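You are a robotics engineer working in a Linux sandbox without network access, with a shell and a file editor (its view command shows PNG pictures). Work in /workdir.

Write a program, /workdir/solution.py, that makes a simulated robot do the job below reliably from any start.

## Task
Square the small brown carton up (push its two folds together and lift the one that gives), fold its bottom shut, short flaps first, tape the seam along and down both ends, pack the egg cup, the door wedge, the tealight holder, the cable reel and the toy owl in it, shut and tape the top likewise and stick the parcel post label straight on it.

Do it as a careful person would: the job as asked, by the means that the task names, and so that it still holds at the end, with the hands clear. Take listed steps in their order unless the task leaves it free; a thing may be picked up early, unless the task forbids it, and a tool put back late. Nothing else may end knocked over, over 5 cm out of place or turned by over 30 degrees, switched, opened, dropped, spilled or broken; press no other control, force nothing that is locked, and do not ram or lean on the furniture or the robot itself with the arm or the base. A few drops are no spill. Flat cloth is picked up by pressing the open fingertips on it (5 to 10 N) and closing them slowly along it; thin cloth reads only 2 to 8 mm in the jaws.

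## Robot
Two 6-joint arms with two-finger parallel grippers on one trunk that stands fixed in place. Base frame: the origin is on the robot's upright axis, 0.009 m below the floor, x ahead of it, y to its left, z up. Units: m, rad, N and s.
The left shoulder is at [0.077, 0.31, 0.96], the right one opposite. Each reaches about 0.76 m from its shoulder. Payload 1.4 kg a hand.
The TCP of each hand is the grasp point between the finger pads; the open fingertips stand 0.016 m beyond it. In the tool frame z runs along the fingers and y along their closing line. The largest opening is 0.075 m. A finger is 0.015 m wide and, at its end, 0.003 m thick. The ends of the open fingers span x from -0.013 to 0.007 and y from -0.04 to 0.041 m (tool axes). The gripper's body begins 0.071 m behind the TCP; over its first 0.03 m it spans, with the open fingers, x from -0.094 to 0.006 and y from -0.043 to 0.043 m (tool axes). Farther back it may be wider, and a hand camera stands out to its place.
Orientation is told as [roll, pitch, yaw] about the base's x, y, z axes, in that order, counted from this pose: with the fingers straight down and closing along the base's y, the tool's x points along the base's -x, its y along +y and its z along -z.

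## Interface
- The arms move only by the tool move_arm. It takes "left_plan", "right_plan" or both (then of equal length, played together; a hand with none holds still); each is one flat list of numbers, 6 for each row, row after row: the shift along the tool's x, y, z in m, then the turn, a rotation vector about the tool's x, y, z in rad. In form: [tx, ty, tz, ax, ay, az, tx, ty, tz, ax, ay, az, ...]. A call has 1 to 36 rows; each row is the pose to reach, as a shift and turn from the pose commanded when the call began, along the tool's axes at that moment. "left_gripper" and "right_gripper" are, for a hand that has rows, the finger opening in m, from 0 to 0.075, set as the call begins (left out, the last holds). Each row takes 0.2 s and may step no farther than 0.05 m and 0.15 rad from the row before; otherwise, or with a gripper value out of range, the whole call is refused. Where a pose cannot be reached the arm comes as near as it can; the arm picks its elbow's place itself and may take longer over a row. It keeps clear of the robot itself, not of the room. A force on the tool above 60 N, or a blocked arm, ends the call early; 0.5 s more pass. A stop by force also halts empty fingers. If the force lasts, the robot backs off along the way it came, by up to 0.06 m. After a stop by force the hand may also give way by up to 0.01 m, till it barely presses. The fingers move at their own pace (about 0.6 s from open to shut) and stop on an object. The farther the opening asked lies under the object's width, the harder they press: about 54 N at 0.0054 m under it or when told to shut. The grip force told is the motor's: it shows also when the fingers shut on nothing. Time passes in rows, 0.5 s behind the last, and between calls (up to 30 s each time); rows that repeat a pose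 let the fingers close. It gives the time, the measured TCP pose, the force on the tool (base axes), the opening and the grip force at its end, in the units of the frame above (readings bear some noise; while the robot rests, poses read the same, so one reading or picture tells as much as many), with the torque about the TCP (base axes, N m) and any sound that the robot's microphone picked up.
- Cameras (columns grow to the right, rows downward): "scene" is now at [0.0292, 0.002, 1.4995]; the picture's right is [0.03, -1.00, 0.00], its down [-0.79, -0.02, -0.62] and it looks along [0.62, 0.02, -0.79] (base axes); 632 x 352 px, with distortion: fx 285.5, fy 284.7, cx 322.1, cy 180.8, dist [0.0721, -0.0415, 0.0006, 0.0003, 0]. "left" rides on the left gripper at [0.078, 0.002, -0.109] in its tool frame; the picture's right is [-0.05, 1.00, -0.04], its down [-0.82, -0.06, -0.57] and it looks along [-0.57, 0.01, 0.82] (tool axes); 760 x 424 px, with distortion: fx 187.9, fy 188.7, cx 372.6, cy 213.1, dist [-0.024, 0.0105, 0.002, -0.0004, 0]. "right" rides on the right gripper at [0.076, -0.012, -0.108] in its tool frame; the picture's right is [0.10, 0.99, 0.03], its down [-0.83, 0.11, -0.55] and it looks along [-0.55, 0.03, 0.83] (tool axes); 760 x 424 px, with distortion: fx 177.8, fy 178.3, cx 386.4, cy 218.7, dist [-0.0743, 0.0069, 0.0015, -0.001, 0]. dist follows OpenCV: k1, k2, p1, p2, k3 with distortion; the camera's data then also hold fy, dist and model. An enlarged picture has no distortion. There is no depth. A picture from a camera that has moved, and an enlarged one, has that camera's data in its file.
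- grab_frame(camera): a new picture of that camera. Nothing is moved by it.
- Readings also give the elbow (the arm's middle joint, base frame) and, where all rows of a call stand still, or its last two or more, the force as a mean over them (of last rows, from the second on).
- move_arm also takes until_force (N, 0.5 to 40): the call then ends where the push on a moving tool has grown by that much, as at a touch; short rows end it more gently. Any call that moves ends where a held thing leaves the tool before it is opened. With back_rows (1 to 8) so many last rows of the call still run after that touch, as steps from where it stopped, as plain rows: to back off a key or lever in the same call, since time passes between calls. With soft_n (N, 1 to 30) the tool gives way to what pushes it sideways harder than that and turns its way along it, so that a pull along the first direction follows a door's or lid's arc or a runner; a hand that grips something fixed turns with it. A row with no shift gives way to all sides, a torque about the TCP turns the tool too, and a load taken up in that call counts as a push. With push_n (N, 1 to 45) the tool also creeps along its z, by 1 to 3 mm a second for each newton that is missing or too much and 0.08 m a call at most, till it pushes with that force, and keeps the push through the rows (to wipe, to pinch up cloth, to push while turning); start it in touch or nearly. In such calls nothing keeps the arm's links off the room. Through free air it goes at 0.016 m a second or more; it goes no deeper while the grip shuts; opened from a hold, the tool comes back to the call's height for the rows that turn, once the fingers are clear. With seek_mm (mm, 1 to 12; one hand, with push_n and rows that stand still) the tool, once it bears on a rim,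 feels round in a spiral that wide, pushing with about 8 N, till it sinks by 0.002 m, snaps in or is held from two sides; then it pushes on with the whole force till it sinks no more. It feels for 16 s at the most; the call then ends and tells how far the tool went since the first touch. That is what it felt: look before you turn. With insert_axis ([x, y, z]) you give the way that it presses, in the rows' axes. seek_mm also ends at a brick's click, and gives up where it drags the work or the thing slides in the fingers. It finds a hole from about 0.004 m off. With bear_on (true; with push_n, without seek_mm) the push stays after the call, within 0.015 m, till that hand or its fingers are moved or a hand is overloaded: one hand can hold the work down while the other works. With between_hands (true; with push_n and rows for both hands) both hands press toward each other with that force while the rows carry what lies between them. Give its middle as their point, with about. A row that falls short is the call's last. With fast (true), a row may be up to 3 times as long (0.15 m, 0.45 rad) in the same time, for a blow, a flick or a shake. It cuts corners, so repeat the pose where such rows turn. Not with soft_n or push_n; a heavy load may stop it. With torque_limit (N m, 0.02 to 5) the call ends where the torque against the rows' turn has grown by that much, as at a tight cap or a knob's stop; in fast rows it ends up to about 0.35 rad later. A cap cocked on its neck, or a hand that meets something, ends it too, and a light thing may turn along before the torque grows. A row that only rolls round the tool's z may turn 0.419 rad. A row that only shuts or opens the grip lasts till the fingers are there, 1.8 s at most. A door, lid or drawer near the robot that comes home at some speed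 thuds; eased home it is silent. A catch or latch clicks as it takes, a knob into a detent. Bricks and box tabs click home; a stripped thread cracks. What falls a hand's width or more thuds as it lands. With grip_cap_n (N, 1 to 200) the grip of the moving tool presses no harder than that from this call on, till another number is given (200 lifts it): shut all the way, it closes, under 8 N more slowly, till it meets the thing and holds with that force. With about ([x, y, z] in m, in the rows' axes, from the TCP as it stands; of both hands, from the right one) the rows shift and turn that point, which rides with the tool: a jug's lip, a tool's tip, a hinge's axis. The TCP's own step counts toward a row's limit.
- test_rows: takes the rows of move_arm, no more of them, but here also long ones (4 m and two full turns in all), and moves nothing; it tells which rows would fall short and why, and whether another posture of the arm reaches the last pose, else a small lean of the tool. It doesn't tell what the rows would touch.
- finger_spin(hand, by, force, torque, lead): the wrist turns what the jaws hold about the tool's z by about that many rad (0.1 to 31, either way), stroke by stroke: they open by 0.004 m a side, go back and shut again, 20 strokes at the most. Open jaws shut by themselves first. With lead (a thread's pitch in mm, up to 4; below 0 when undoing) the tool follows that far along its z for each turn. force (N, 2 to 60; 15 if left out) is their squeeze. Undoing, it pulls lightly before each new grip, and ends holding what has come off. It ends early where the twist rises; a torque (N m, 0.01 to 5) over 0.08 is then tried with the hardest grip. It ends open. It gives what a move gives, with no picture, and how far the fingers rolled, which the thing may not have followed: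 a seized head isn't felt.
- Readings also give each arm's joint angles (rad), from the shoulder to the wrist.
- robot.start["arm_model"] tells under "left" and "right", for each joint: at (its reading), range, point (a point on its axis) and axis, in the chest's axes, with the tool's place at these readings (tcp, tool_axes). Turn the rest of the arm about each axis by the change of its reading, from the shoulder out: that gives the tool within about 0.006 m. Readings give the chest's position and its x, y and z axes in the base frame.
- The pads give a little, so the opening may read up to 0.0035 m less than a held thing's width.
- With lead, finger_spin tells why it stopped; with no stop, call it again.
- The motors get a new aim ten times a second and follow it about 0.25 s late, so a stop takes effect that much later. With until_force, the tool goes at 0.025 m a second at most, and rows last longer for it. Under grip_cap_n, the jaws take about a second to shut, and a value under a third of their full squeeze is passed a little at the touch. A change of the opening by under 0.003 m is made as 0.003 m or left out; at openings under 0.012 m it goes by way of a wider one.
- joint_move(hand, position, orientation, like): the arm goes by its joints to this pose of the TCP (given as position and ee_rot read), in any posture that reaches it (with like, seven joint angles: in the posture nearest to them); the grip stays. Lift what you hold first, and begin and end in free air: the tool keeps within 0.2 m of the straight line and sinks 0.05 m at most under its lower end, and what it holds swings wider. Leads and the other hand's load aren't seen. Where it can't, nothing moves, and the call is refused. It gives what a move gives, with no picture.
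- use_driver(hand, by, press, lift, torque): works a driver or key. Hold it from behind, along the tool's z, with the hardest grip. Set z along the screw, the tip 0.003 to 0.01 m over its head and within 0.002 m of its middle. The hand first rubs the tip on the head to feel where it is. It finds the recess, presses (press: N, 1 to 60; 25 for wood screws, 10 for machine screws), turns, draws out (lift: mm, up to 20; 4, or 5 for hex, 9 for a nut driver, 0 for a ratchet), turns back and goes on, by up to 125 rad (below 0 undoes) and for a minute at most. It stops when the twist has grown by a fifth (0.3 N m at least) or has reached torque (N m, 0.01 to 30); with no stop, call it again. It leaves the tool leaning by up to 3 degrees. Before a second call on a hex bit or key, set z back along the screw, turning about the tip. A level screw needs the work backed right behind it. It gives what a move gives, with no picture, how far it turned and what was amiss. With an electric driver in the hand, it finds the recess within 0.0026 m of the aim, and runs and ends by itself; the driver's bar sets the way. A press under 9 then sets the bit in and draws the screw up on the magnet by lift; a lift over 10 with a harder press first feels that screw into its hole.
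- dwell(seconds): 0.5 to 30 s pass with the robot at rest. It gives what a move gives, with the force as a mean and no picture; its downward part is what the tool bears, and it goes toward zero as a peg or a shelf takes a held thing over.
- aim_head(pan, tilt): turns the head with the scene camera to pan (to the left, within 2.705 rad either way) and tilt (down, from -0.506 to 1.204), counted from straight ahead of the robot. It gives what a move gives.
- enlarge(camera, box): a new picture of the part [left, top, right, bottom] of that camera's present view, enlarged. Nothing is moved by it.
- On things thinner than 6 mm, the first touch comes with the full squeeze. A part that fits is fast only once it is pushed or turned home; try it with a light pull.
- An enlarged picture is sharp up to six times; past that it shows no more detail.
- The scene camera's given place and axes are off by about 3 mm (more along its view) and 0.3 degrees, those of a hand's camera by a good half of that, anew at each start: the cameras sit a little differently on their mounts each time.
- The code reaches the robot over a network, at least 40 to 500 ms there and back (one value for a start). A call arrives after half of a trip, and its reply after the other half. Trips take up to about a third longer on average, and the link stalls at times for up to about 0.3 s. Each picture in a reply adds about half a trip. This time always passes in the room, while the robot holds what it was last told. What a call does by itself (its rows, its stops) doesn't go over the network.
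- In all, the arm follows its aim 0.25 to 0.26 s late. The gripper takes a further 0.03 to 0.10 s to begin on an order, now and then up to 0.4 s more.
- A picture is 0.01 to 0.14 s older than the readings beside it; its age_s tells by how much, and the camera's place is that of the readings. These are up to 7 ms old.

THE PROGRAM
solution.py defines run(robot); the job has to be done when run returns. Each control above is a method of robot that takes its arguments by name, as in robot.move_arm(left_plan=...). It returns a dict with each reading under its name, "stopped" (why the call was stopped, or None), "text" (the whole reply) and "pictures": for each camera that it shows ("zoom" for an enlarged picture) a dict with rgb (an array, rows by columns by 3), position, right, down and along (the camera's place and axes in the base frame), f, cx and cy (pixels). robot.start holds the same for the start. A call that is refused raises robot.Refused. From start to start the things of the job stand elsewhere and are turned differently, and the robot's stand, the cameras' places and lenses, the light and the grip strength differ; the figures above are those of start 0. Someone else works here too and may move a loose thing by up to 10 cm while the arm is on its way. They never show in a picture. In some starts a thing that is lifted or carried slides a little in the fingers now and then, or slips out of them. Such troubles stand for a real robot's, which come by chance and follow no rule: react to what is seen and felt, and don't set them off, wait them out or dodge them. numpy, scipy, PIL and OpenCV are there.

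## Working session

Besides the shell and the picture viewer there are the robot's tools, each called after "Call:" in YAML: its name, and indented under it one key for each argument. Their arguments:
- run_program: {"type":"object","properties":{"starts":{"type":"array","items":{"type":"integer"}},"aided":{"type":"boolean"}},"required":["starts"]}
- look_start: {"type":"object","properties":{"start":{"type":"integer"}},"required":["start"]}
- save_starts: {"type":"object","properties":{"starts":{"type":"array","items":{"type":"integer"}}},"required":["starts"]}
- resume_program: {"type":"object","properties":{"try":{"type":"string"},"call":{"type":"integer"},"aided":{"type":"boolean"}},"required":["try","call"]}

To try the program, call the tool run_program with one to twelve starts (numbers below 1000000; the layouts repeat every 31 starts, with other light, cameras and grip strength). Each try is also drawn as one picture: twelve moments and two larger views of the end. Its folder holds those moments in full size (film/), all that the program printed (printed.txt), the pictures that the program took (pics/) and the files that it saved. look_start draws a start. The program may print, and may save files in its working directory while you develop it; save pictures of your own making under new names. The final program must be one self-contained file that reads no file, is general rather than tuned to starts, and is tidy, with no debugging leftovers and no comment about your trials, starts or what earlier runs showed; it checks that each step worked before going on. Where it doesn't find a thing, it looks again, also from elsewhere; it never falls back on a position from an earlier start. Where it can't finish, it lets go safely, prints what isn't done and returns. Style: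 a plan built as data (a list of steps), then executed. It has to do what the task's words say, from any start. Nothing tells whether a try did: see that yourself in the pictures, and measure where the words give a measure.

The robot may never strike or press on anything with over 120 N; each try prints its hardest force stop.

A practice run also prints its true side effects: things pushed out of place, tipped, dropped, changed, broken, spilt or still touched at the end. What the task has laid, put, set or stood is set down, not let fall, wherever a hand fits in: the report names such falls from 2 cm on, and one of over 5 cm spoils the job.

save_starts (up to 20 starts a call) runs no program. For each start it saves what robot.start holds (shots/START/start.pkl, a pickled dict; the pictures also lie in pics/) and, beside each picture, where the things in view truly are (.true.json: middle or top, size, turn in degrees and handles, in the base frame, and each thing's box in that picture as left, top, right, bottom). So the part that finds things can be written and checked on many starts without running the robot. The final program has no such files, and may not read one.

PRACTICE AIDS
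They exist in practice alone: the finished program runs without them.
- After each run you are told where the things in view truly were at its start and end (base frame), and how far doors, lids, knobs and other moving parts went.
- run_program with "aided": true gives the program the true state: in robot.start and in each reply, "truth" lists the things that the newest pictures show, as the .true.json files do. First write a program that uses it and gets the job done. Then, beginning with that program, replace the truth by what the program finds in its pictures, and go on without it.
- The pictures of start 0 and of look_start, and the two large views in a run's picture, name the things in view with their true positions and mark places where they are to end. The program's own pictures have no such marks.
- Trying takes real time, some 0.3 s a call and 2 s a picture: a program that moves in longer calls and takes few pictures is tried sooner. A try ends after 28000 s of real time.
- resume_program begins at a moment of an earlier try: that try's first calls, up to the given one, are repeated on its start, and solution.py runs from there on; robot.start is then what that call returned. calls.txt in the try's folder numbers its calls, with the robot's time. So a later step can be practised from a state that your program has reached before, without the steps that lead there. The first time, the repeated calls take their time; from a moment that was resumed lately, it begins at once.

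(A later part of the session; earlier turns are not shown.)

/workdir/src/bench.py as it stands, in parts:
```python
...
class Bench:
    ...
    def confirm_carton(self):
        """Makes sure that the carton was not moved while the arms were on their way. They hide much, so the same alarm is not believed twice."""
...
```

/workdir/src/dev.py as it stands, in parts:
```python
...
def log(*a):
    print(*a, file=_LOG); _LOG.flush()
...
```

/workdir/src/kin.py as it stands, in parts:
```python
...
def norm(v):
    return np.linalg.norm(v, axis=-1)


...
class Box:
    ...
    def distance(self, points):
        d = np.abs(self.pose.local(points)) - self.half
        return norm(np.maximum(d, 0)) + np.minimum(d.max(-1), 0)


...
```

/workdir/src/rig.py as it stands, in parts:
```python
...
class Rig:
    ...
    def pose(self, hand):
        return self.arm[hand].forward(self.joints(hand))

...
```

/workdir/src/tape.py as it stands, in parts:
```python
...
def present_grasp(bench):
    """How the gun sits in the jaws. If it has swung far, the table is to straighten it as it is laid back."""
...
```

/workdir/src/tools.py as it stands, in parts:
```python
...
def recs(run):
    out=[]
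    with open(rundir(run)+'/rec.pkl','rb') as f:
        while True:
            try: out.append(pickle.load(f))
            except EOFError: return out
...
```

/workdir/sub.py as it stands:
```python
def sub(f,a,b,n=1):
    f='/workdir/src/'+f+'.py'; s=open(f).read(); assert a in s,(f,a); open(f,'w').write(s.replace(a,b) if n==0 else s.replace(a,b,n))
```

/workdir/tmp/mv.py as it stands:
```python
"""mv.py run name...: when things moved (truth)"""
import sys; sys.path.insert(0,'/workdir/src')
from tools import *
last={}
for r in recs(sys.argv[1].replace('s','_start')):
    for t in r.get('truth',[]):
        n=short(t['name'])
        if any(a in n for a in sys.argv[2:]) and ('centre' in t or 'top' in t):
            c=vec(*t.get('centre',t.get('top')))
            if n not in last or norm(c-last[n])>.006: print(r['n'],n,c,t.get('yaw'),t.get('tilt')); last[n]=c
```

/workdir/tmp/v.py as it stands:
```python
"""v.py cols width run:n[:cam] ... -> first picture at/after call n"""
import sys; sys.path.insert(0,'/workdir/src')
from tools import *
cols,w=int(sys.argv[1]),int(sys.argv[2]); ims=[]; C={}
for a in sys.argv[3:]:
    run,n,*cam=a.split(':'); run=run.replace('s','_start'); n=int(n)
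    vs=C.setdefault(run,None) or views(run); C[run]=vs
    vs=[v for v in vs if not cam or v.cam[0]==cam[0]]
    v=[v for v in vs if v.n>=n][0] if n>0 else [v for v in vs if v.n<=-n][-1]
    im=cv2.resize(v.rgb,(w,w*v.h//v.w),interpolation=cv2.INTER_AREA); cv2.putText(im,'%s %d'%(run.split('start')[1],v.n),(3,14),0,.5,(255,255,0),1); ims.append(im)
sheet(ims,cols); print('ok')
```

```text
tape the bottom seam from one end: the move was stopped: stopped in row 6 (right hand): the held thing left the tool; the commanded pose is now the measured one
tape the top seam from the other end: the carton has been moved
tape the top seam from the other end: the right arm cannot reach there
tape the top seam from the other end: the tape gun lies out of reach
tape the top seam from the other end: the tape gun lies out of reach
tape the top seam from the other end: the tape gun lies out of reach
tape the top seam from the other end: the tape gun lies out of reach
tape the top seam from the other end: the tape gun lies out of reach
tape the top seam from the other end: the tape gun lies out of reach
tape the top seam from the other end: the tape gun lies out of reach
tape the top seam from the other end: the tape gun lies out of reach
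Not done: tape the top seam from the other end; stick the label on; put the tape gun back.

start 1070: the program ran to its end; ended at 2690 s after 854 calls; force stops 0; side effects: none; picture: runs/075_start1070/film.png
truly, at the start (base frame, m): small brown carton middle [0.506, -0.226, 0.746], turned -79.0 degrees; egg cup middle [0.499, 0.053, 0.768], turned -144.0 degrees; small brown carton inside top [0.462, -0.234, 0.823], turned -79.0 degrees; door wedge middle [0.644, 0.119, 0.765], turned -103.0 degrees; tealight holder middle [0.566, 0.048, 0.764], turned -59.0 degrees; cable reel middle [0.587, 0.128, 0.762], turned 107.0 degrees; toy owl middle [0.51, 0.131, 0.767], turned 95.0 degrees; parcel post label middle [0.722, -0.084, 0.819], turned -74.0 degrees; small brown carton left bottom flap middle [0.416, -0.207, 0.752], turned to 0.0 degrees (shut 90.0, open 0.0); small brown carton front bottom flap middle [0.419, -0.243, 0.746], turned to 0.0 degrees (shut 90.0, open 0.0); small brown carton left wall middle [0.5, -0.192, 0.752], turned to 2.0 degrees (shut 90.0, open 0.0); small brown carton back bottom flap middle [0.447, -0.39, 0.755], turned to 0.0 degrees (shut 90.0, open 0.0); small brown carton left top flap middle [0.583, -0.176, 0.752], turned to 0.0 degrees (shut 90.0, open 0.0); small brown carton front top flap middle [0.594, -0.21, 0.746], turned to 0.0 degrees (shut 90.0, open 0.0); small brown carton back wall middle [0.534, -0.374, 0.755], turned to 178.0 degrees (shut 90.0, open 0.0)
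truly, at the end (base frame, m): small brown carton middle [0.517, -0.186, 0.797], turned -90.0 degrees; small brown carton inside top [0.44, -0.186, 0.752], turned -90.0 degrees; toy owl middle [0.405, -0.228, 0.77], turned 64.0 degrees; parcel post label middle [0.409, -0.188, 0.85], turned 1.0 degrees
truly, parts that move: small brown carton left bottom flap turns from 90 (shut) to 0 (open) degrees: 0 at the start, -1.3 to 155.1 on the way, 89.7 at the end; small brown carton front bottom flap turns from 90 (shut) to 0 (open) degrees: 0 at the start, -2 to 90.5 on the way, 90 at the end; small brown carton left wall turns from 90 (shut) to 0 (open) degrees: 2 at the start, 2 to 135 on the way, 88.7 at the end; small brown carton back bottom flap turns from 90 (shut) to 0 (open) degrees: 0 at the start, -15.8 to 90.6 on the way, 90 at the end; small brown carton left top flap turns from 90 (shut) to 0 (open) degrees: 0 at the start, -1.5 to 142.5 on the way, 90 at the end; small brown carton front top flap turns from 90 (shut) to 0 (open) degrees: 0 at the start, -1.4 to 90.4 on the way, 90.2 at the end; small brown carton back wall turns from 90 (shut) to 0 (open) degrees: 178 at the start, 45 to 178 on the way, 91.3 at the end; small brown carton back top flap turns from 90 (shut) to 0 (open) degrees: 0 at the start, -12 to 90.4 on the way, 90.3 at the end
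pack the door wedge: the door wedge has been moved
The parcel is packed, taped and labelled.

start 1077: the program ran to its end; ended at 2649 s after 879 calls; force stops 0; side effects: none; picture: runs/075_start1077/film.png
truly, at the start (base frame, m): small brown carton middle [0.488, -0.156, 0.739], turned -108.0 degrees; egg cup middle [0.573, 0.132, 0.761], turned -161.0 degrees; small brown carton inside top [0.446, -0.142, 0.816], turned -108.0 degrees; door wedge middle [0.49, 0.158, 0.756], turned 135.0 degrees; tealight holder middle [0.637, 0.215, 0.758], turned -145.0 degrees; cable reel middle [0.537, 0.188, 0.753], turned 13.0 degrees; toy owl middle [0.658, 0.153, 0.761], turned 85.0 degrees; parcel post label middle [0.754, -0.112, 0.812], turned -123.0 degrees; small brown carton front bottom flap middle [0.404, -0.128, 0.739], turned to 0.0 degrees (shut 90.0, open 0.0); small brown carton left bottom flap middle [0.418, -0.096, 0.745], turned to 0.0 degrees (shut 90.0, open 0.0); small brown carton back bottom flap middle [0.357, -0.271, 0.748], turned to 0.0 degrees (shut 90.0, open 0.0); small brown carton right bottom flap middle [0.35, -0.305, 0.741], turned to -0.0 degrees (shut 90.0, open 0.0); small brown carton left wall middle [0.499, -0.122, 0.745], turned to 2.0 degrees (shut 90.0, open 0.0); small brown carton back wall middle [0.442, -0.298, 0.748], turned to 178.0 degrees (shut 90.0, open 0.0); small brown carton left top flap middle [0.58, -0.148, 0.745], turned to 0.0 degrees (shut 90.0, open 0.0); small brown carton back top flap middle [0.526, -0.326, 0.748], turned to 0.0 degrees (shut 90.0, open 0.0)
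truly, at the end (base frame, m): small brown carton middle [0.493, -0.191, 0.79], turned -86.0 degrees; toy owl middle [0.384, -0.239, 0.764], turned -56.0 degrees; parcel post label middle [0.38, -0.196, 0.843], turned 5.0 degrees; small brown carton right top flap middle [0.422, -0.27, 0.836], turned to 90.0 degrees (shut 90.0, open 0.0); small brown carton right wall middle [0.424, -0.308, 0.79], turned to 90.0 degrees (shut 90.0, open 0.0)
truly, parts that move: small brown carton front bottom flap turns from 90 (shut) to 0 (open) degrees: 0 at the start, -2.2 to 90.6 on the way, 90 at the end; small brown carton left bottom flap turns from 90 (shut) to 0 (open) degrees: 0 at the start, 0 to 153.6 on the way, 89.7 at the end; small brown carton back bottom flap turns from 90 (shut) to 0 (open) degrees: 0 at the start, -16.6 to 90.6 on the way, 90 at the end; small brown carton right bottom flap turns from 90 (shut) to 0 (open) degrees: -0 at the start, -0.2 to 146.8 on the way, 89.7 at the end; small brown carton left wall turns from 90 (shut) to 0 (open) degrees: 2 at the start, 2 to 135 on the way, 90 at the end; small brown carton back wall turns from 90 (shut) to 0 (open) degrees: 178 at the start, 45 to 178 on the way, 90 at the end; small brown carton left top flap turns from 90 (shut) to 0 (open) degrees: 0 at the start, -1.1 to 137.3 on the way, 90 at the end; small brown carton back top flap turns from 90 (shut) to 0 (open) degrees: 0 at the start, -9.9 to 90.4 on the way, 90.3 at the end
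tape the bottom seam from one end: the move was stopped: stopped in row 5 (right hand): the held thing left the tool; the commanded pose is now the measured one
pack the tealight holder: the tealight holder has been moved
The parcel is packed, taped and labelled.

start 1078: the program ran to its end; ended at 2557 s after 783 calls; force stops 0; side effects: none; picture: runs/075_start1078/film.png
truly, at the start (base frame, m): small brown carton middle [0.395, -0.141, 0.745], turned -87.0 degrees; egg cup middle [0.504, 0.074, 0.768], turned 45.0 degrees; small brown carton inside top [0.35, -0.144, 0.821], turned -87.0 degrees; door wedge middle [0.489, 0.22, 0.763], turned 176.0 degrees; tealight holder middle [0.516, 0.152, 0.762], turned 101.0 degrees; cable reel middle [0.445, 0.138, 0.759], turned 48.0 degrees; toy owl middle [0.417, 0.086, 0.766], turned 142.0 degrees; parcel post label middle [0.666, -0.142, 0.818], turned -81.0 degrees; small brown carton front bottom flap middle [0.306, -0.146, 0.745], turned to 0.0 degrees (shut 90.0, open 0.0); small brown carton left bottom flap middle [0.308, -0.111, 0.751], turned to 0.0 degrees (shut 90.0, open 0.0); small brown carton back bottom flap middle [0.314, -0.296, 0.754], turned to 0.0 degrees (shut 90.0, open 0.0); small brown carton left wall middle [0.393, -0.106, 0.751], turned to 2.0 degrees (shut 90.0, open 0.0); small brown carton back wall middle [0.402, -0.291, 0.754], turned to 178.0 degrees (shut 90.0, open 0.0); small brown carton left top flap middle [0.478, -0.102, 0.751], turned to 0.0 degrees (shut 90.0, open 0.0); small brown carton front top flap middle [0.484, -0.137, 0.745], turned to 0.0 degrees (shut 90.0, open 0.0); small brown carton back top flap middle [0.491, -0.287, 0.754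], turned to 0.0 degrees (shut 90.0, open 0.0)
truly, at the end (base frame, m): small brown carton middle [0.467, -0.195, 0.795], turned -85.0 degrees; small brown carton inside top [0.391, -0.202, 0.751], turned -85.0 degrees; tealight holder middle [0.422, -0.258, 0.765], turned 45.0 degrees; cable reel middle [0.413, -0.138, 0.763], turned 108.0 degrees; toy owl middle [0.361, -0.248, 0.769], turned 40.0 degrees; parcel post label middle [0.362, -0.203, 0.848], turned 6.0 degrees; small brown carton right wall middle [0.4, -0.311, 0.795], turned to 91.6 degrees (shut 90.0, open 0.0); small brown carton right top flap middle [0.398, -0.273, 0.842], turned to 90.0 degrees (shut 90.0, open 0.0); small brown carton back wall middle [0.314, -0.204, 0.795], turned to 88.4 degrees (shut 90.0, open 0.0); small brown carton back top flap middle [0.352, -0.201, 0.846], turned to 90.3 degrees (shut 90.0, open 0.0); blue tape gun middle [0.453, -0.57, 0.772], turned -50.0 degrees
truly, parts that move: small brown carton front bottom flap turns from 90 (shut) to 0 (open) degrees: 0 at the start, -2.5 to 90.4 on the way, 90 at the end; small brown carton left bottom flap turns from 90 (shut) to 0 (open) degrees: 0 at the start, -0.3 to 158.5 on the way, 89.7 at the end; small brown carton back bottom flap turns from 90 (shut) to 0 (open) degrees: 0 at the start, -12 to 90.6 on the way, 90 at the end; small brown carton left wall turns from 90 (shut) to 0 (open) degrees: 2 at the start, 2 to 135 on the way, 91.6 at the end; small brown carton back wall turns from 90 (shut) to 0 (open) degrees: 178 at the start, 45 to 178 on the way, 88.4 at the end; small brown carton left top flap turns from 90 (shut) to 0 (open) degrees: 0 at the start, -2.9 to 142.7 on the way, 90 at the end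; small brown carton front top flap turns from 90 (shut) to 0 (open) degrees: 0 at the start, -0.7 to 90.3 on the way, 90.2 at the end; small brown carton back top flap turns from 90 (shut) to 0 (open) degrees: 0 at the start, -8.5 to 90.4 on the way, 90.3 at the end
The parcel is packed, taped and labelled.

start 1079: the program ran to its end; ended at 2706 s after 810 calls; force stops 0; side effects: none; picture: runs/075_start1079/film.png
truly, at the start (base frame, m): small brown carton middle [0.502, -0.166, 0.738], turned -102.0 degrees; egg cup middle [0.568, 0.148, 0.762], turned -91.0 degrees; small brown carton inside top [0.459, -0.156, 0.815], turned -102.0 degrees; door wedge middle [0.62, 0.126, 0.758], turned -123.0 degrees; tealight holder middle [0.48, 0.115, 0.757], turned -164.0 degrees; cable reel middle [0.538, 0.093, 0.753], turned -146.0 degrees; toy owl middle [0.479, 0.214, 0.759], turned 14.0 degrees; parcel post label middle [0.753, -0.085, 0.812], turned -91.0 degrees; small brown carton left bottom flap middle [0.427, -0.114, 0.745], turned to 0.0 degrees (shut 90.0, open 0.0); small brown carton front bottom flap middle [0.416, -0.147, 0.738], turned to 0.0 degrees (shut 90.0, open 0.0); small brown carton back bottom flap middle [0.385, -0.294, 0.747], turned to 0.0 degrees (shut 90.0, open 0.0); small brown carton left wall middle [0.51, -0.131, 0.745], turned to 2.0 degrees (shut 90.0, open 0.0); small brown carton right bottom flap middle [0.381, -0.329, 0.741], turned to -0.0 degrees (shut 90.0, open 0.0); small brown carton back wall middle [0.472, -0.312, 0.747], turned to 178.0 degrees (shut 90.0, open 0.0); small brown carton left top flap middle [0.593, -0.149, 0.745], turned to 0.0 degrees (shut 90.0, open 0.0); small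 brown carton front top flap middle [0.589, -0.184, 0.738], turned to 0.0 degrees (shut 90.0, open 0.0)
truly, at the end (base frame, m): small brown carton middle [0.549, -0.197, 0.789], turned -88.0 degrees; small brown carton inside top [0.473, -0.2, 0.744], turned -88.0 degrees; toy owl middle [0.438, -0.246, 0.762], turned 45.0 degrees; parcel post label middle [0.441, -0.198, 0.842], turned 2.0 degrees
truly, parts that move: small brown carton left bottom flap turns from 90 (shut) to 0 (open) degrees: 0 at the start, -0.6 to 145.9 on the way, 89.7 at the end; small brown carton front bottom flap turns from 90 (shut) to 0 (open) degrees: 0 at the start, -1.3 to 90.3 on the way, 90 at the end; small brown carton back bottom flap turns from 90 (shut) to 0 (open) degrees: 0 at the start, -17.3 to 90.3 on the way, 90 at the end; small brown carton left wall turns from 90 (shut) to 0 (open) degrees: 2 at the start, 2 to 135 on the way, 89.5 at the end; small brown carton right bottom flap turns from 90 (shut) to 0 (open) degrees: -0 at the start, -0 to 145.4 on the way, 89.7 at the end; small brown carton back wall turns from 90 (shut) to 0 (open) degrees: 178 at the start, 45 to 178 on the way, 90.5 at the end; small brown carton left top flap turns from 90 (shut) to 0 (open) degrees: 0 at the start, -1.5 to 140.7 on the way, 90 at the end; small brown carton front top flap turns from 90 (shut) to 0 (open) degrees: 0 at the start, -1.5 to 90.3 on the way, 90.2 at the end
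fold the long top flaps: the move was stopped: out of reach
The parcel is packed, taped and labelled.

start 1080: the program ran to its end; ended at 2664 s after 822 calls; force stops 0; side effects: none; picture: runs/075_start1080/film.png
truly, at the start (base frame, m): small brown carton middle [0.493, -0.22, 0.749], turned -82.0 degrees; egg cup middle [0.583, 0.066, 0.773], turned -121.0 degrees; small brown carton inside top [0.448, -0.227, 0.826], turned -82.0 degrees; door wedge middle [0.723, 0.182, 0.766], turned -21.0 degrees; tealight holder middle [0.641, 0.165, 0.766], turned 80.0 degrees; cable reel middle [0.69, 0.116, 0.765], turned -115.0 degrees; toy owl middle [0.648, 0.03, 0.771], turned -59.0 degrees; parcel post label middle [0.726, -0.19, 0.823], turned -96.0 degrees; small brown carton left bottom flap middle [0.404, -0.197, 0.756], turned to 0.0 degrees (shut 90.0, open 0.0); small brown carton front bottom flap middle [0.405, -0.233, 0.749], turned to 0.0 degrees (shut 90.0, open 0.0); small brown carton left wall middle [0.488, -0.186, 0.756], turned to 2.0 degrees (shut 90.0, open 0.0); small brown carton back bottom flap middle [0.426, -0.381, 0.758], turned to 0.0 degrees (shut 90.0, open 0.0); small brown carton back wall middle [0.514, -0.369, 0.758], turned to 178.0 degrees (shut 90.0, open 0.0); small brown carton left top flap middle [0.572, -0.174, 0.756], turned to 0.0 degrees (shut 90.0, open 0.0); small brown carton front top flap middle [0.581, -0.208, 0.749], turned to 0.0 degrees (shut 90.0, open 0.0); small brown carton back top flap middle [0.602, -0.356, 0.758], turned to 0.0 degrees (shut 90.0, open 0.0)
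truly, at the end (base frame, m): small brown carton middle [0.518, -0.18, 0.8], turned -86.0 degrees; toy owl middle [0.406, -0.23, 0.774], turned -95.0 degrees; parcel post label middle [0.395, -0.19, 0.852], turned 5.0 degrees
truly, parts that move: small brown carton left bottom flap turns from 90 (shut) to 0 (open) degrees: 0 at the start, -0.6 to 158.6 on the way, 89.7 at the end; small brown carton front bottom flap turns from 90 (shut) to 0 (open) degrees: 0 at the start, -0.9 to 90.4 on the way, 90 at the end; small brown carton left wall turns from 90 (shut) to 0 (open) degrees: 2 at the start, 2 to 135 on the way, 90.2 at the end; small brown carton back bottom flap turns from 90 (shut) to 0 (open) degrees: 0 at the start, -11.6 to 90.6 on the way, 90 at the end; small brown carton back wall turns from 90 (shut) to 0 (open) degrees: 178 at the start, 45 to 178 on the way, 89.8 at the end; small brown carton left top flap turns from 90 (shut) to 0 (open) degrees: 0 at the start, -2 to 137.5 on the way, 90 at the end; small brown carton front top flap turns from 90 (shut) to 0 (open) degrees: 0 at the start, -1.8 to 90.3 on the way, 90.2 at the end; small brown carton back top flap turns from 90 (shut) to 0 (open) degrees: 0 at the start, -15 to 90.4 on the way, 90.3 at the end
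The parcel is packed, taped and labelled.
```

```bash
cd /workdir; cat > cl <<'E'
#!/bin/bash
# cl run from to [width]: compact log
awk "/^#$2 /,/^#$3 /" /workdir/runs/${1/s/_start}/log.txt | grep -av "stops so far: .$" | grep -av "enlarge\|grab_frame" | tr -s ' ' | sed 's/move_arm t=[0-9.]* //' | paste -sd' ' | sed 's/ #/\n#/g; s/ \(XXXXX\|=====\)/\n\1/g' | sed 's/\(\.[0-9][0-9][0-9]\)[0-9]*/\1/g' | cut -c1-${4:-230}
E
chmod +x cl; grep -ac leant runs/075*/log.txt | tr '\n' ' '; echo; grep -a "XXXXX" runs/075*/log.txt | grep -av "lies out" | sed 's/runs.075_start//; s/.log.txt:XXXXX//' | cut -c1-70,130-; cd tmp; python3 mv.py 075s1069 gun | tail -8
```

```text
runs/075_start1054/log.txt:2 runs/075_start1055/log.txt:0 runs/075_start1061/log.txt:0 runs/075_start1063/log.txt:0 runs/075_start1064/log.txt:0 runs/075_start1065/log.txt:0 runs/075_start1069/log.txt:0 runs/075_start1070/log.txt:0 runs/075_start1077/log.txt:0 runs/075_start1078/log.txt:0 runs/075_start1079/log.txt:0 runs/075_start1080/log.txt:0 
1055 a flap does not give call 238
1055 the tape gun has slid in the hand call 286
1055 the move was stopped: stopped in row 6 (right hand): the held thie call 505
1055 the toy owl has been moved call 620
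1055 a flap does not give call 754
1063 the left arm finds no free way call 161
1064 the move was stopped: stopped in row 8 (left hand): the held thin call 397
1064 the door wedge is not in the hand call 432
1069 the move was stopped: stopped in row 6 (right hand): the held thie call 225
1069 the carton has been moved call 711
1069 the right arm cannot reach there call 733
1070 the door wedge has been moved call 446
1077 the move was stopped: stopped in row 5 (right hand): the held thie call 245
1077 the tealight holder has been moved call 506
1079 the move was stopped: out of reach call 614
707 blue tape gun [ 0.349 -0.743  0.828] -129.0 1
708 blue tape gun [ 0.451 -0.655  0.898] -153.0 38
710 blue tape gun [ 0.395 -0.408  0.852] 96.0 90
715 blue tape gun [ 0.4   -0.415  0.857] 93.0 91
716 blue tape gun [ 0.291 -0.823  0.792] -129.0 14
717 blue tape gun [ 0.288 -0.846  0.782] -129.0 9
718 blue tape gun [ 0.288 -0.843  0.776] -128.0 5
719 blue tape gun [ 0.286 -0.842  0.769] -128.0 0
```

```bash
cd /workdir && ./cl 075s1069 705 734 330; grep -a "choose gun_place" runs/075_start1069/log.txt
```

```text
#705   r [0.374 -0.700 0.768 | -1.0 4.9 51.6] F[-0.8, 0.3, 1.5] w0.056
#706 {'grip_cap_n': 200, 'right_gripper': 0.0}  r [0.371 -0.698 0.765 | 0.2 5.3 51.5] F[-1.5, 2.0, 1.1] w0.021 take right tape gun 0.021 0.023 [ 1. -0. 0.]
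#707   r [0.368 -0.696 0.827 | 0.9 5.5 51.4] F[0.2, -0.4, -4.6] w0.021
#708   r [0.485 -0.619 0.924 | -0.6 -33.2 27.0] F[-3.2, 3.4, -5.2] w0.021 choose lay_strip l [0, 40] 0.00 
#709 {'left_gripper': 0.06}  l [0.383 -0.114 0.936 | 0.0 -39.8 -87.3] F[-2.0, 2.7, -0.9] w0.059
#710   r [0.412 -0.464 0.991 | 85.2 -67.6 -82.1] F[1.6, -1.6, -1.9] w0.022 carton [ 0.382 -0.168 0.794] yaw -84.3 corner 92.1 [90. 90. 90. 90. 90. 90. 90. 90.] share 0.55 cover 0.91 off [-4. 26. -0.] carton [ 0.381 -0.168 0.794] yaw -84.0 corner 92.4 [90. 90. 90. 90. 90. 90. 90. 90.] share 0.57 cover 0.91 off [-4. 26. -0.]
XXXXX the carton has been moved call 711 >> [ 0.1 -0.9 -1.1] [-1.7 0.5 -2.8] [0.463, -0.164, 0.793] -86.0 90 bbf:90? btf:90 bw:89 fbf:90? ftf:90 lbf:89 ltf:91 lw:90 rbf:89? rtf:91 rw:90?
#713   l [0.385 -0.113 0.936 | 0.1 -39.9 -87.1] F[-1.2, 1.8, -0.5] w0.059  r [0.413 -0.465 0.995 | 87.5 -68.7 -84.1] F[-1.4, 1.1, -2.3] w0.022
#714 joint_move t=2098.7 {'hand': 'left'}  l [0.385 -0.113 0.937 | 0.1 -39.9 -87.1] F[-0.3, 0.0, -0.7] w0.059
#715 joint_move t=2099.5 {'hand': 'right'}  r [0.414 -0.465 0.999 | 90.0 -69.9 -86.4] F[-0.2, -0.6, -2.2] w0.022
#716   r [0.373 -0.698 0.825 | -1.3 4.4 50.9] F[-1.5, 2.8, -3.2] w0.021
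#717   r [0.372 -0.718 0.797 | -3.9 9.9 50.2] F[0.0, 0.6, 0.0] w0.021
#718   r [0.369 -0.711 0.780 | -2.1 9.2 51.8] F[-1.6, 1.4, 1.0] w0.021
#719 {'right_gripper': 0.054}  r [0.374 -0.704 0.776 | -2.2 5.9 51.7] F[-0.8, 0.7, 0.7] w0.054
#720   r [0.366 -0.695 0.830 | 1.1 5.4 52.0] F[-0.5, -0.6, 0.0] w0.054
#721   l [0.100 0.522 1.000 | -0.1 -0.4 74.0] F[0.0, -0.2, 0.0] w0.059
#722   r [0.100 -0.522 0.998 | -0.3 0.2 -74.2] F[-0.6, 0.5, -0.3] w0.054 carton [ 0.384 -0.168 0.794] yaw -85.9 corner 91.1 [90. 90. 90. 90. 90. 90. 90. 90.] share 0.64 cover 0.98 off [3. 0. 0.]  true [-77. -5. -1.] -86.0 90 bbf:90? btf:90 bw:89 fbf:90? ftf:90 lbf:89 ltf:91 lw:90 rbf:89? rtf:91 rw:90
===== tape the top seam from the other end attempt 1 call 723 t 2123.2 cpu 82 gun [0.307 -0.732 0.771 | 180.0 0.0 -174.9] 0.00 [0, 0] gun [0.307 -0.732 0.771 | 180.0 0.0 -174.9] 0.00 [0, 0] gun [0.745 0.459 0.762 | 0.0 4.0 -147.4] 0.84 [2, 100] viewing right 1240 0.52
#727   r [0.269 -0.563 0.852 | -16.8 53.0 58.1] F[-0.6, -0.8, 1.3] w0.054 gun [0.334 -0.756 0.771 | 180.0 0.0 51.5] 1.44 [2766, 5602]
#729   r [0.099 -0.519 0.996 | -0.3 0.5 -74.1] F[0.2, 1.4, -0.4] w0.054 choose move_gun 1 [0.400 -0.660 0.771 | 180.0 0.0 50.0] [25. 0. 1.] [25.0, 0.0, 1.0] -0.21 [0.5 2.8 0. ] gun [0.307 -0.735 0.771 | -180.0 0.0 -174.2] 0.00 [0, 0] gun [0.306 -0.732 0.771 | -180.0 0.0 -174.4] 0.00 [0, 0] gun [0.759 0.470 0.762 | 0.0 4.0 -145.1
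XXXXX the right arm cannot reach there call 733
choose gun_place r [0.4, -0.66, -130.0] 0.21 
```

```bash
cd /workdir && python3 tmp/v.py 3 480 075s1069:703:r 075s1069:711:s 075s1069:724:s 075s1069:726:s 075s1069:728:r 075s1069:701:s; cd tmp; python3 - <<'E'
import sys; sys.path.insert(0,'/workdir/src')
from tools import *
for r in recs('075_start1069'):
    if 700<=r['n']<=722:
        for t in r.get('truth',[]):
            if 'gun' in t['name']: print(r['n'],r.get('clock'),t.get('centre'),t.get('size'),t.get('yaw'),t.get('tilt'),r.get('right_gripper_width'),r.get('right_grip_force'),r.get('right_torque'),len(r['args'].get('right_plan',[]))//6)
E
grep -n "^GUN\|^def gun_boxes" -A3 ../src/find.py | cut -c1-200 | head -24
```

```text
ok
700 None [0.35, -0.743, 0.769] [0.307, 0.125, 0.058] -129.0 0 None None None 0
701 2072.2 [0.35, -0.743, 0.769] [0.307, 0.125, 0.058] -129.0 0 0.0564 0.1 [0.02, 0.0, -0.03] 17
702 None [0.35, -0.743, 0.769] [0.307, 0.125, 0.058] -129.0 0 None None None 0
703 2074.6 [0.35, -0.743, 0.769] [0.307, 0.125, 0.058] -129.0 0 0.0564 0.0 [-0.03, -0.01, -0.01] 3
704 2075.6 [0.35, -0.743, 0.769] [0.307, 0.125, 0.058] -129.0 0 0.0564 0.0 [0.06, 0.01, 0.0] 2
705 2077.2 [0.35, -0.743, 0.769] [0.307, 0.125, 0.058] -129.0 0 0.0564 0.1 [-0.03, 0.01, 0.0] 5
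706 2079.8 [0.353, -0.746, 0.769] [0.307, 0.125, 0.058] -129.0 0 0.0219 57.9 [0.09, 0.14, 0.01] 7
707 2081.6 [0.349, -0.743, 0.828] [0.307, 0.125, 0.058] -129.0 1 0.0219 57.8 [0.25, -0.13, -0.01] 6
708 2083.8 [0.451, -0.655, 0.898] [0.307, 0.125, 0.058] -153.0 38 0.0219 58.7 [0.2, -0.2, 0.02] 8
709 2090.2 [0.451, -0.655, 0.898] [0.307, 0.125, 0.058] -153.0 38 0.0219 58.2 [0.15, -0.19, 0.0] 0
710 2096.6 [0.395, -0.408, 0.852] [0.307, 0.125, 0.058] 96.0 90 0.0228 57.6 [0.04, -0.05, -0.07] 28
711 None [0.395, -0.408, 0.852] [0.307, 0.125, 0.058] 96.0 90 None None None 0
712 None [0.395, -0.408, 0.852] [0.307, 0.125, 0.058] 96.0 90 None None None 0
713 2097.9 [0.397, -0.41, 0.854] [0.307, 0.125, 0.058] 95.0 91 0.0228 58.7 [-0.1, 0.02, -0.05] 1
714 2098.7 [0.397, -0.41, 0.854] [0.307, 0.125, 0.058] 95.0 91 0.0228 58.3 [0.04, 0.06, 0.0] 0
715 2099.5 [0.4, -0.415, 0.857] [0.307, 0.125, 0.058] 93.0 91 0.0228 57.8 [-0.07, 0.07, 0.05] 0
716 2106.0 [0.291, -0.823, 0.792] [0.307, 0.125, 0.058] -129.0 14 0.0216 58.2 [0.35, -0.24, -0.07] 28
717 2108.2 [0.288, -0.846, 0.782] [0.307, 0.125, 0.058] -129.0 9 0.0216 58.4 [-0.12, 0.11, -0.18] 8
718 2109.4 [0.288, -0.843, 0.776] [0.307, 0.125, 0.058] -128.0 5 0.0216 57.9 [-0.38, 0.26, 0.06] 3
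719 2111.0 [0.286, -0.842, 0.769] [0.307, 0.125, 0.058] -128.0 0 0.0546 0.0 [-0.05, -0.02, 0.02] 4
720 2112.8 [0.286, -0.842, 0.769] [0.307, 0.125, 0.058] -128.0 0 0.0546 0.0 [-0.06, -0.01, -0.01] 6
721 2119.2 [0.286, -0.842, 0.769] [0.307, 0.125, 0.058] -128.0 0 0.0546 0.0 [-0.04, -0.01, 0.02] 0
722 2123.2 [0.286, -0.842, 0.769] [0.307, 0.125, 0.058] -128.0 0 0.0546 0.0 [-0.05, 0.01, 0.03] 17
230:GUN_BALLS = np.array([[x, 0, 0, .021] for x in (-.045, -.015, .015, .05)] +
231-                     [[.129 + .028 * math.cos(a), .0265 + .028 * math.sin(a), 0, .033] for a in np.arange(6) * math.pi / 3] +
232-                     [[.19, -.015, -.005, .026], [.225, -.025, .012, .02], [.225, -.025, -.012, .02]])
233:GUN_HEIGHT, GUN_WEIGHT = 0.029, 5.2
234-
235-# Its parts: each one's layer along z, its colour (1 steel, 2 blue, 3 tape) and the points of its hull.
236:GUN_PARTS = [(-2, 1, np.c_[vec((.055, -.02), (.055, .036), (.16, .036), (.24, -.035), (.16, -.027)), np.full(5, -0.027)]),
237-             (-1, 2, AXLE + ring(0.0357, -0.025)), (1, 2, HUB), (0, 3, AXLE + turned_part((.053, -.024), (.053, .026))),
238-             (0, 2, Box(Pose([0.005, 0, 0.002]), (0.063, 0.0105, 0.0155)).corners()),
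239-             *[(0, 3, vec(*[(x, y, z) for x, y in ribbon for z in (-0.024, 0.024)]))
--
243:GUN_GAINS = vec((0, 0, 0, 0, 0), (0, 0, -.5, 0, -.5), (0, -1.5, 1.5, -1.5, -1.5), (0, -1, -1, .5, 1))
244-
245-# How it can lie: on its side plate, with that on top, or on either edge.
246:GUN_SIDES = [Pose(height * UP, rot(LEFT, -rise * DEG) @ rot(AHEAD, roll * DEG))
247-             for height, rise, roll in ((GUN_HEIGHT, 0, 0), (0.02, 4, 180), (0.017, 6.5, 90), (0.031, 22, -90))]
248-
249-
250:def gun_boxes(gun):
251-    return [Box(gun * Pose([.005, 0, 0]), (.066, .013, .018)), Box(gun * Pose([.125, .0265, 0]), (.057, .053, .029)),
252-            Box(gun * Pose([.21, -.015, 0]), (.04, .032, .029))]
253-
```

View /workdir/tmp/a.png

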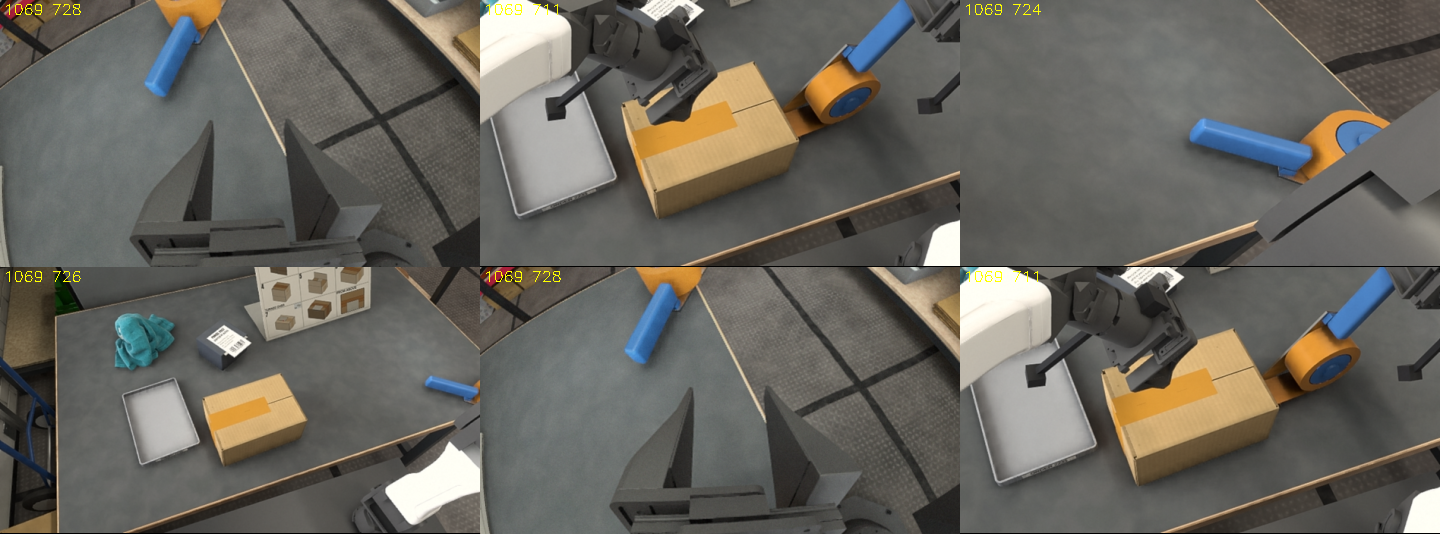

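```bash
cd /workdir && awk '/^#729 /,/^#745 /' runs/075_start1069/log.txt | grep -a "^gun" | head -8; awk '/^def gun_boxes/,/^def see_ribbon/' src/find.py | sed -n 5,110p
```

```text
gun [0.3074 -0.7351 0.7714 | -180.0 0.0 -174.2] 0.00 [0, 0]
gun [0.3062 -0.7325 0.7714 | -180.0 0.0 -174.4] 0.00 [0, 0]
gun [0.7595 0.4709 0.7624 | 0.0 4.0 -145.1] 0.92 [88, 121]
gun None 0.00 []
gun None 0.00 []
gun None 0.00 []
gun [0.7647 0.4736 0.7624 | 0.0 4.0 -146.8] 0.91 [88, 190]
gun None 0.00 []

def painted_gun(view, gun):
    """The gun's colours in a picture of half the size."""
    eye, canvas = gun.local(view.pose.p), np.zeros((view.h // 2, view.w // 2), np.uint8)
    for _, colour, points in sorted(GUN_PARTS, key=lambda part: part[0] * np.sign(eye[2]) - norm(part[2].mean(0) - eye)):
        corners = np.clip(8 * view.project(gun.at(points)) - 8, -1e5, 1e5).astype(np.int32)
        cv2.fillConvexPoly(canvas, cv2.convexHull(corners), colour, shift=4)
    return canvas


def gun_tally(view, level):
    """A function that counts, for a pose of the gun, the pixels by the colour that they should have and the one that they have."""
    blue, brown, deep = (coloured(view, level, colour) for colour in (BLUE, CARD, TAPE))
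    seen = (uncovered(view, level + 0.04, 2) * (1 + blue + (2 + deep) * brown)[1::2, 1::2]).astype(np.uint8)
    return lambda gun: np.bincount((5 * painted_gun(view, gun) + seen).ravel(), minlength=20).reshape(4, 5)


def climb(gain, x):
    """Varies three lengths till the gain is greatest, setting out to one side and then to the other."""
    for side in (1, -1):
        x = minimize(lambda x: -gain(x), x, method='Nelder-Mead',
                     options=dict(initial_simplex=x + side * (0.02 * np.eye(4, 3) - 0.005), xatol=4e-4, fatol=30)).x
    return x


def see_gun(view, level, table, last, least):
    """Tries the gun on each blue patch, in each way that it can lie; gives the pose that explains most blue and tape."""
    tally, fits = gun_tally(view, level), []
    blues = patches(view, opened(coloured(view, level, BLUE), 3), level + 0.03, 0.0006, 0.012)
    for handle in sorted(blues, key=lambda patch: min(patch.size) / max(patch.size)):
        stubby = max(handle.size) < 1.3 * min(handle.size)
        if table.distance(handle.pose.p) > 0.09 or stubby and any(share > least for _, share, _ in fits):
            continue
        for lying, turn in itertools.product(GUN_SIDES, np.arange(0, 360, 45 if stubby else 180) * DEG):
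            def pose(x):
                return level_pose(*handle.pose.p[:2] + x[:2], level, bearing(handle.pose.R[:, 0]) + turn + 10 * x[2]) * lying

            gun = pose(climb(lambda x: (tally(pose(x)) * GUN_GAINS).sum(), np.zeros(3)))
            counts = tally(gun)
            shares = (counts * (GUN_GAINS > 0)).sum(1) / (counts[:, 1:].sum(1) + 0.03 * counts[2:, 1:].sum() + 10)
            share = min(shares[2] / 0.62, shares[3] / 0.45)
            unturned = last is not None and last.angle_to(gun) < 25 * DEG
            fits.append(((counts * GUN_GAINS).sum() * share * (1.5 if unturned else 1), share, gun))
    _, share, gun = max(fits, key=lambda fit: fit[0], default=(0, 0, None))
    log('gun', gun, '%.2f' % share, sorted(int(f[0]) for f in fits)[-2:])  # DEV
    return gun if share > least else None


def see_grasp(close, far, level, hand, grasp):
    """What has become of this grasp: the head sees whether the gun has slid far in the jaws, the hand's camera a small slide."""
    def slid(x):
        return grasp * Pose([x[0], 0, x[1]], rotv([sum(x[3:4]), 10 * x[2], sum(x[4:])]))

    def gain(x):
        return (tally(hand * slid(x).inv()) * GUN_GAINS).sum()

    tally = gun_tally(far, level)
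    x = climb(gain, max(itertools.product(np.arange(-0.1, 0.015, 0.01), (0, -0.012), np.arange(-0.03, 0.11, 0.01)), key=gain))
    log('grasp', np.round(x * vec(1000, 1000, 573), 1), '%.3f' % norm(slid(x).local(AXLE) - grasp.local(AXLE)))  # DEV
    blues = [blue for blue in outlines(opened(coloured(close, level, BLUE), 3)) if cv2.contourArea(blue) > 500]
    if blues and norm(slid(x).local(AXLE) - grasp.local(AXLE)) < 0.025:
        middle, close.arms = close.project((hand * grasp.inv()).at(HUB.mean(0))).tolist(), (np.zeros((0, 3)), np.zeros(0))
        hub = Patch(close, max(blues, key=lambda blue: cv2.pointPolygonTest(blue, middle, True)), level)
        fine, _ = fit_hulls(close, [hub], lambda x: [(hand * slid(x).inv()).at(HUB)], vec(.01, .005, .05, .02, .02))
        log('fine', np.round(fine[:3] * vec(1000, 1000, 573), 1), '%.4f' % _, '%.3f' % norm(slid(fine).local(AXLE) - slid(x).local(AXLE)))  # DEV
        x = fine if norm(slid(fine).local(AXLE) - slid(x).local(AXLE)) < 0.02 else x
    return slid(x)


# The label's axes: the origin in its middle, x from the end that is pinched to the other and z out of its print.
LABEL_LENGTH, FEEDER_HEIGHT = 0.114, 0.075
LABEL_HULL = np.vstack([ring(0.006, 0) + corner for corner in Box(Pose(np.zeros(3)), (0.051, 0.032, 0)).corners()[::2]])


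def paper(view, level, height, least, most):
    """White patches with their print filled in and thin spurs taken off."""
    mask = bridged(white(view, level), 4 * millimetre(view, level))
    cv2.drawContours(mask, outlines(mask), -1, 1, -1)
    return patches(view, opened(mask, 12 * millimetre(view, level)), height, least, most)


def see_label(view, level, height, ahead, others=()):
    """The label lying level at about this height, with its x more or less this way, and no part of these other things."""
    fits = []
    for patch in paper(view, level, height, 0.005, 0.012):
        if ray_depths(view.pose.p, (patch.pose.p - view.pose.p)[None], others)[0] < 1.1:
            continue

        def pose(x):
            return level_pose(*patch.pose.p + x[:3], bearing(patch.pose.R[:, 0] * np.sign(patch.pose.R[:, 0] @ ahead)) + x[3])

        x, misfit = fit_hulls(view, [patch], lambda x: [pose(x).at(LABEL_HULL)], vec(.02, .02, .002, .3))
        fits.append((misfit, pose(x)))
    misfit, label = min(fits, key=lambda fit: fit[0], default=(1, None))
    log('label', label, '%.4f' % misfit)  # DEV
    return label if misfit < 0.005 else None


def see_label_shift(view, level, label):
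    """How far from this pose a hand's camera sees the label, if it is high enough over it to tell."""
    fits = [fit_hulls(view, [patch], lambda x: [label.moved(x).at(LABEL_HULL)], np.full(3, 0.008))
            for patch in paper(view, level, label.p[2], 0.003, 0.016) if norm(patch.pose.p - label.p) < 0.05]
    shift, misfit = min(fits, key=lambda fit: fit[1], default=(0, 1))
    log('label shift', np.round(label.R.T @ (shift + np.zeros(3)) * 1000), '%.4f' % misfit)  # DEV
    return shift if misfit < 0.0015 and norm(shift) < 0.02 and view.pose.p[2] > label.p[2] + 0.06 else np.zeros(3)
```

```bash
cd /workdir && cat > tmp/e.py <<'E'
from sub import sub
sub('find','''        if table.distance(handle.pose.p) > 0.09 or stubby and''','''        astray = table.distance(handle.pose.p) > 0.09 or last is not None and norm(handle.pose.p - last.p) > 0.65
        if astray or stubby and''')
sub('tape','''    bench.confirm_carton()
    grasp = present_grasp(bench)
''','''    grasp = present_grasp(bench)
    bench.confirm_carton()
''')
E
PYTHONPATH=. python3 tmp/e.py; sed -n 1,149p src/fold.py
```

```text
from square import *  # LOCAL

# ---------------------------------------------------------------- folding the flaps

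SHORT_PINCHES = {(offset, slant, side): abs(slant) / 100 + 2 * abs(offset) for offset in (-0.02, 0, 0.02, 0.04) for slant, side in PINCHES}
LONG_PINCHES = {(offset, -side * slant, side): slant / 100 + 2 * offset for offset in (0.08, 0.088) for slant in (72, 80, 88) for side in (1, -1)}


def part_way(way, place):
    k = min(int(place), len(way) - 2)
    return way[k].toward(way[k + 1], place - k)


def bend(bench, ways, leaders):
    """Plays the touches only as fast as the leading fingertips get on, keeping those on their arcs."""
    rig, last = bench.rig, len(ways['left']) - 1
    places = np.linspace(0, last, 10 * last + 1)
    arcs = {h: np.array([part_way(ways[h], place).at(TIP) for place in places]) for h in leaders}
    done, gain, slack, offsets = 0.0, 1.0, 0.006, {h: np.zeros(3) for h in ways}
    for _ in range(4 * last):
        goal, reached, left_over = min(done + 1.1, last), [], []
        rig.move({h: Aim(part_way(way, goal).moved(offsets[h]), np.clip(gain * part_way(way, min(done + 0.8, last)).force, -24, 24))
                  for h, way in ways.items()}, step=0.01, turn=0.09, rest=1)
        for h in leaders:
            misses = arcs[h] - rig.pose(h).at(TIP)
            k = norm(misses).argmin()
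            require(norm(misses[k]) < 0.026, 'a fingertip has slipped off its flap')
            offsets[h] = np.clip(offsets[h] + 0.8 * misses[k], -0.02, 0.02)
            reached.append(places[k])
            left_over.append(norm(arcs[h][-1] - arcs[h][k]))
            state(bench, '%.1f %.1f gain %.2f %s' % (goal, places[k], gain, np.round(misses[k] * 1000)))  # DEV
        slack += 0.0012 * (goal == last)
        if goal == last and max(left_over) < slack:
            return
        if min(reached) < goal - 0.3:
            gain = min(1.5, 1.1 * gain)
        done = min(reached)
    raise Failed('a flap does not give')


def lift_off(bench):
    """Takes both hands up and away from the carton and looks at it."""
    rig = bench.rig
    rig.move({h: [eased(rig.aim[h]), rig.aim[h].moved(0.07 * UP)] for h in HANDS}, step=0.015)
    rig.park()
    return bench.find_carton()


def folding(carton, side, force, along):
    """Touches that fold a flap level (the far one by its edge), those that back the opposite wall, and the scenes."""
    outward, pushes, backs, scenes = -carton.wall(side).R[:, 1], [], [], []
    for angle, share in zip(np.linspace(carton.flaps[1, side] / DEG, 90, 7), (0.15, 0.8, 1, 1, 1, 1, 1.3)):
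        bent, slope = carton.folded({side: angle}), (max(angle, 42) if side == FAR else angle) * DEG
        point = bent.on_flap(side, 0, Carton.FLAP, along)[0] + np.interp(angle, (30, 60), (0.013, 0.019 if side == FAR else 0.014)) * leaning(outward, slope)
        pushes.append(Touch(point, share * force * leaning(outward, slope - 90 * DEG), side == FAR and angle < 50))
        backs.append(Touch(*carton.on_wall(side ^ 1, 0.3 + share * force * math.cos(slope), 0.035, -along - 0.02)))
        scenes.append(bent.panels())
    return pushes, backs, scenes


def on_board(board, offset, slant, side, rise):
    """A pinch on an upper flap, so far from its middle, slanted along it and with the camera to this side; or the pose this high over it."""
    return board.pose * Pose([side * offset, 0, 0.022 + rise], axes(leaning(AHEAD, slant * DEG), side * AHEAD))


def crease(bench, flap, peak, force, pinches):
    """Pinches an upright flap and rolls it in to this peak, bearing down; a push would shear, slide or tip the carton."""
    carton, index, first, rest = bench.carton, 3 * flap + 2, bench.carton.flaps[1, flap] / DEG, peak / 2
    if first > 15:
        return
    stages = [(first, 0.05, 0), (first, 0, 0), (first + 2, 0, force), (rest, 0, force), (peak, 0, force), (rest, 0, 0), (rest, 0, 0), (rest, 0.055, 0)]
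    boards = [carton.folded({flap: angle}).panels()[index] for angle, _, _ in stages]

    def poses(*pinch):
        return [Aim(on_board(board, *pinch, rise), -down * UP) for board, (_, rise, down) in zip(boards, stages)]

    others = [box for k, box in enumerate(carton.panels()) if k != index]
    lead_by_flap(bench, pinches, poses, carton.folded({flap: rest - 3}), [others] * len(stages))
    require(bench.carton.flaps[1, flap] > 15 * DEG, 'a flap has not creased')


def straighten(bench):
    """Twists the right end by its flap, with the near wall backed, till the carton is square; else the short flaps jam between the long ones."""
    rig = bench.rig
    for extra in (4, 7, 10):
        carton = bench.carton
        skew, boards = carton.corner - 90 * DEG, carton.panels()
        if skew < 3 * DEG or carton.flaps[1, RIGHT_END] > 50 * DEG:
            return
        board, (point, push) = boards.pop(3 * RIGHT_END + 2), carton.on_wall(NEAR, 1.2, 0.02, -0.085)

        def poses(*pinch):
            above, start = (on_board(board, *pinch, rise) for rise in (0.05, 0))
            end, away = (pose.turned(UP, skew + extra * DEG, carton.wall(RIGHT_END).p) for pose in (start, above))
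            return [above, start, Aim(end, -push), end, away]

        way = poses(*choose(rig, 'right', SHORT_PINCHES, poses, 0.003, [boards] * 5, ('carton', 'arm'))[0])
        rig.travel('right', way[0], 0.05)
        take_hold(bench, steer(rig, {'left': [Touch(point, push / 4)]}, [boards]))
        lead(rig, 'right', way, 0.05, 25)
        bench.find_carton()
        state(bench, 'straightened')  # DEV


def fold_short_flaps(bench, peak, seconds):
    """Card springs back, so both short flaps are bent well past level, to this peak, and held there."""
    rig = bench.rig
    set_carton(bench, bench.spot)
    for side in (LEFT_END, RIGHT_END):
        crease(bench, side, 55, 4, SHORT_PINCHES)
    straighten(bench)
    carton = bench.carton

    def bent(angle):
        return carton.folded({LEFT_END: angle, RIGHT_END: angle})

    cartons = [bent(angle) for angle in np.linspace(min(carton.flaps[1, :2].min() / DEG, 60), peak, 7)]
    ways = steer(rig, {hand: [Touch(*c.on_flap(side, min(4, 1 + 1.5 * k))) for k, c in enumerate(cartons)]
                       for side, hand in enumerate(HANDS)}, [c.panels() for c in cartons])
    take_hold(bench, ways)
    bench.expect(bent(90), carton)
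    bend(bench, ways, HANDS)
    rig.wait(seconds)
    state(bench, 'held')  # DEV
    rig.move({h: [eased(aim, 0.004) for aim in ways[h][:1:-1]] for h in HANDS}, step=0.012)
    require(lift_off(bench).flaps[1, :2].min() > 70 * DEG, 'the short flaps have sprung back')


def fold_long_flaps(bench, peak, seconds):
    """The right hand draws the far flap in and pins it while the left one folds the near flap."""
    if bench.attempt and bench.carton.flaps[1, 2:].max() < 15 * DEG:
        fold_short_flaps(bench, peak + 4 * bench.attempt, seconds)
    set_carton(bench, vec(max(bench.spot[0], 0.405), bench.spot[1]), ACROSS, 0.035)
    crease(bench, NEAR, 66, 9, LONG_PINCHES)
    rig, carton = bench.rig, bench.carton
    leftward = np.clip(-0.2 - carton.pose.p[1], 0, 0.05)
    drawn, backed, before = folding(carton, FAR, 6.3, leftward - 0.03)
    pushed, backs, after = folding(carton.folded({FAR: 90}), NEAR, 5.5, -leftward - 0.01)
    pinned = [Touch(drawn[-1].point, 0.5 * back.force - 22 * UP) for back in backs]
    left, right = steer(rig, {'left': backed + pushed, 'right': drawn + pinned}, before + after).values()
    take_hold(bench, {'left': left, 'right': right})
    bench.expect(carton.folded({FAR: 52}), carton.folded({FAR: 25}), carton)
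    bend(bench, {'left': left[:7], 'right': right[:7]}, ['right'])
    rig.move({'left': [eased(left[6], 0.025), eased(left[7], 0.025)], 'right': right[7]}, step=0.012)
    rig.true_up('left')
    bench.expect(carton.folded({FAR: 52, NEAR: 52}), carton.folded({FAR: 52, NEAR: 25}), *bench.shapes)
    bend(bench, {'left': left[7:], 'right': right[7:]}, ['left'])
    rig.wait(30)
    require(lift_off(bench).flaps[1, 2:].min() > 40 * DEG, 'the long flaps have sprung back')
```

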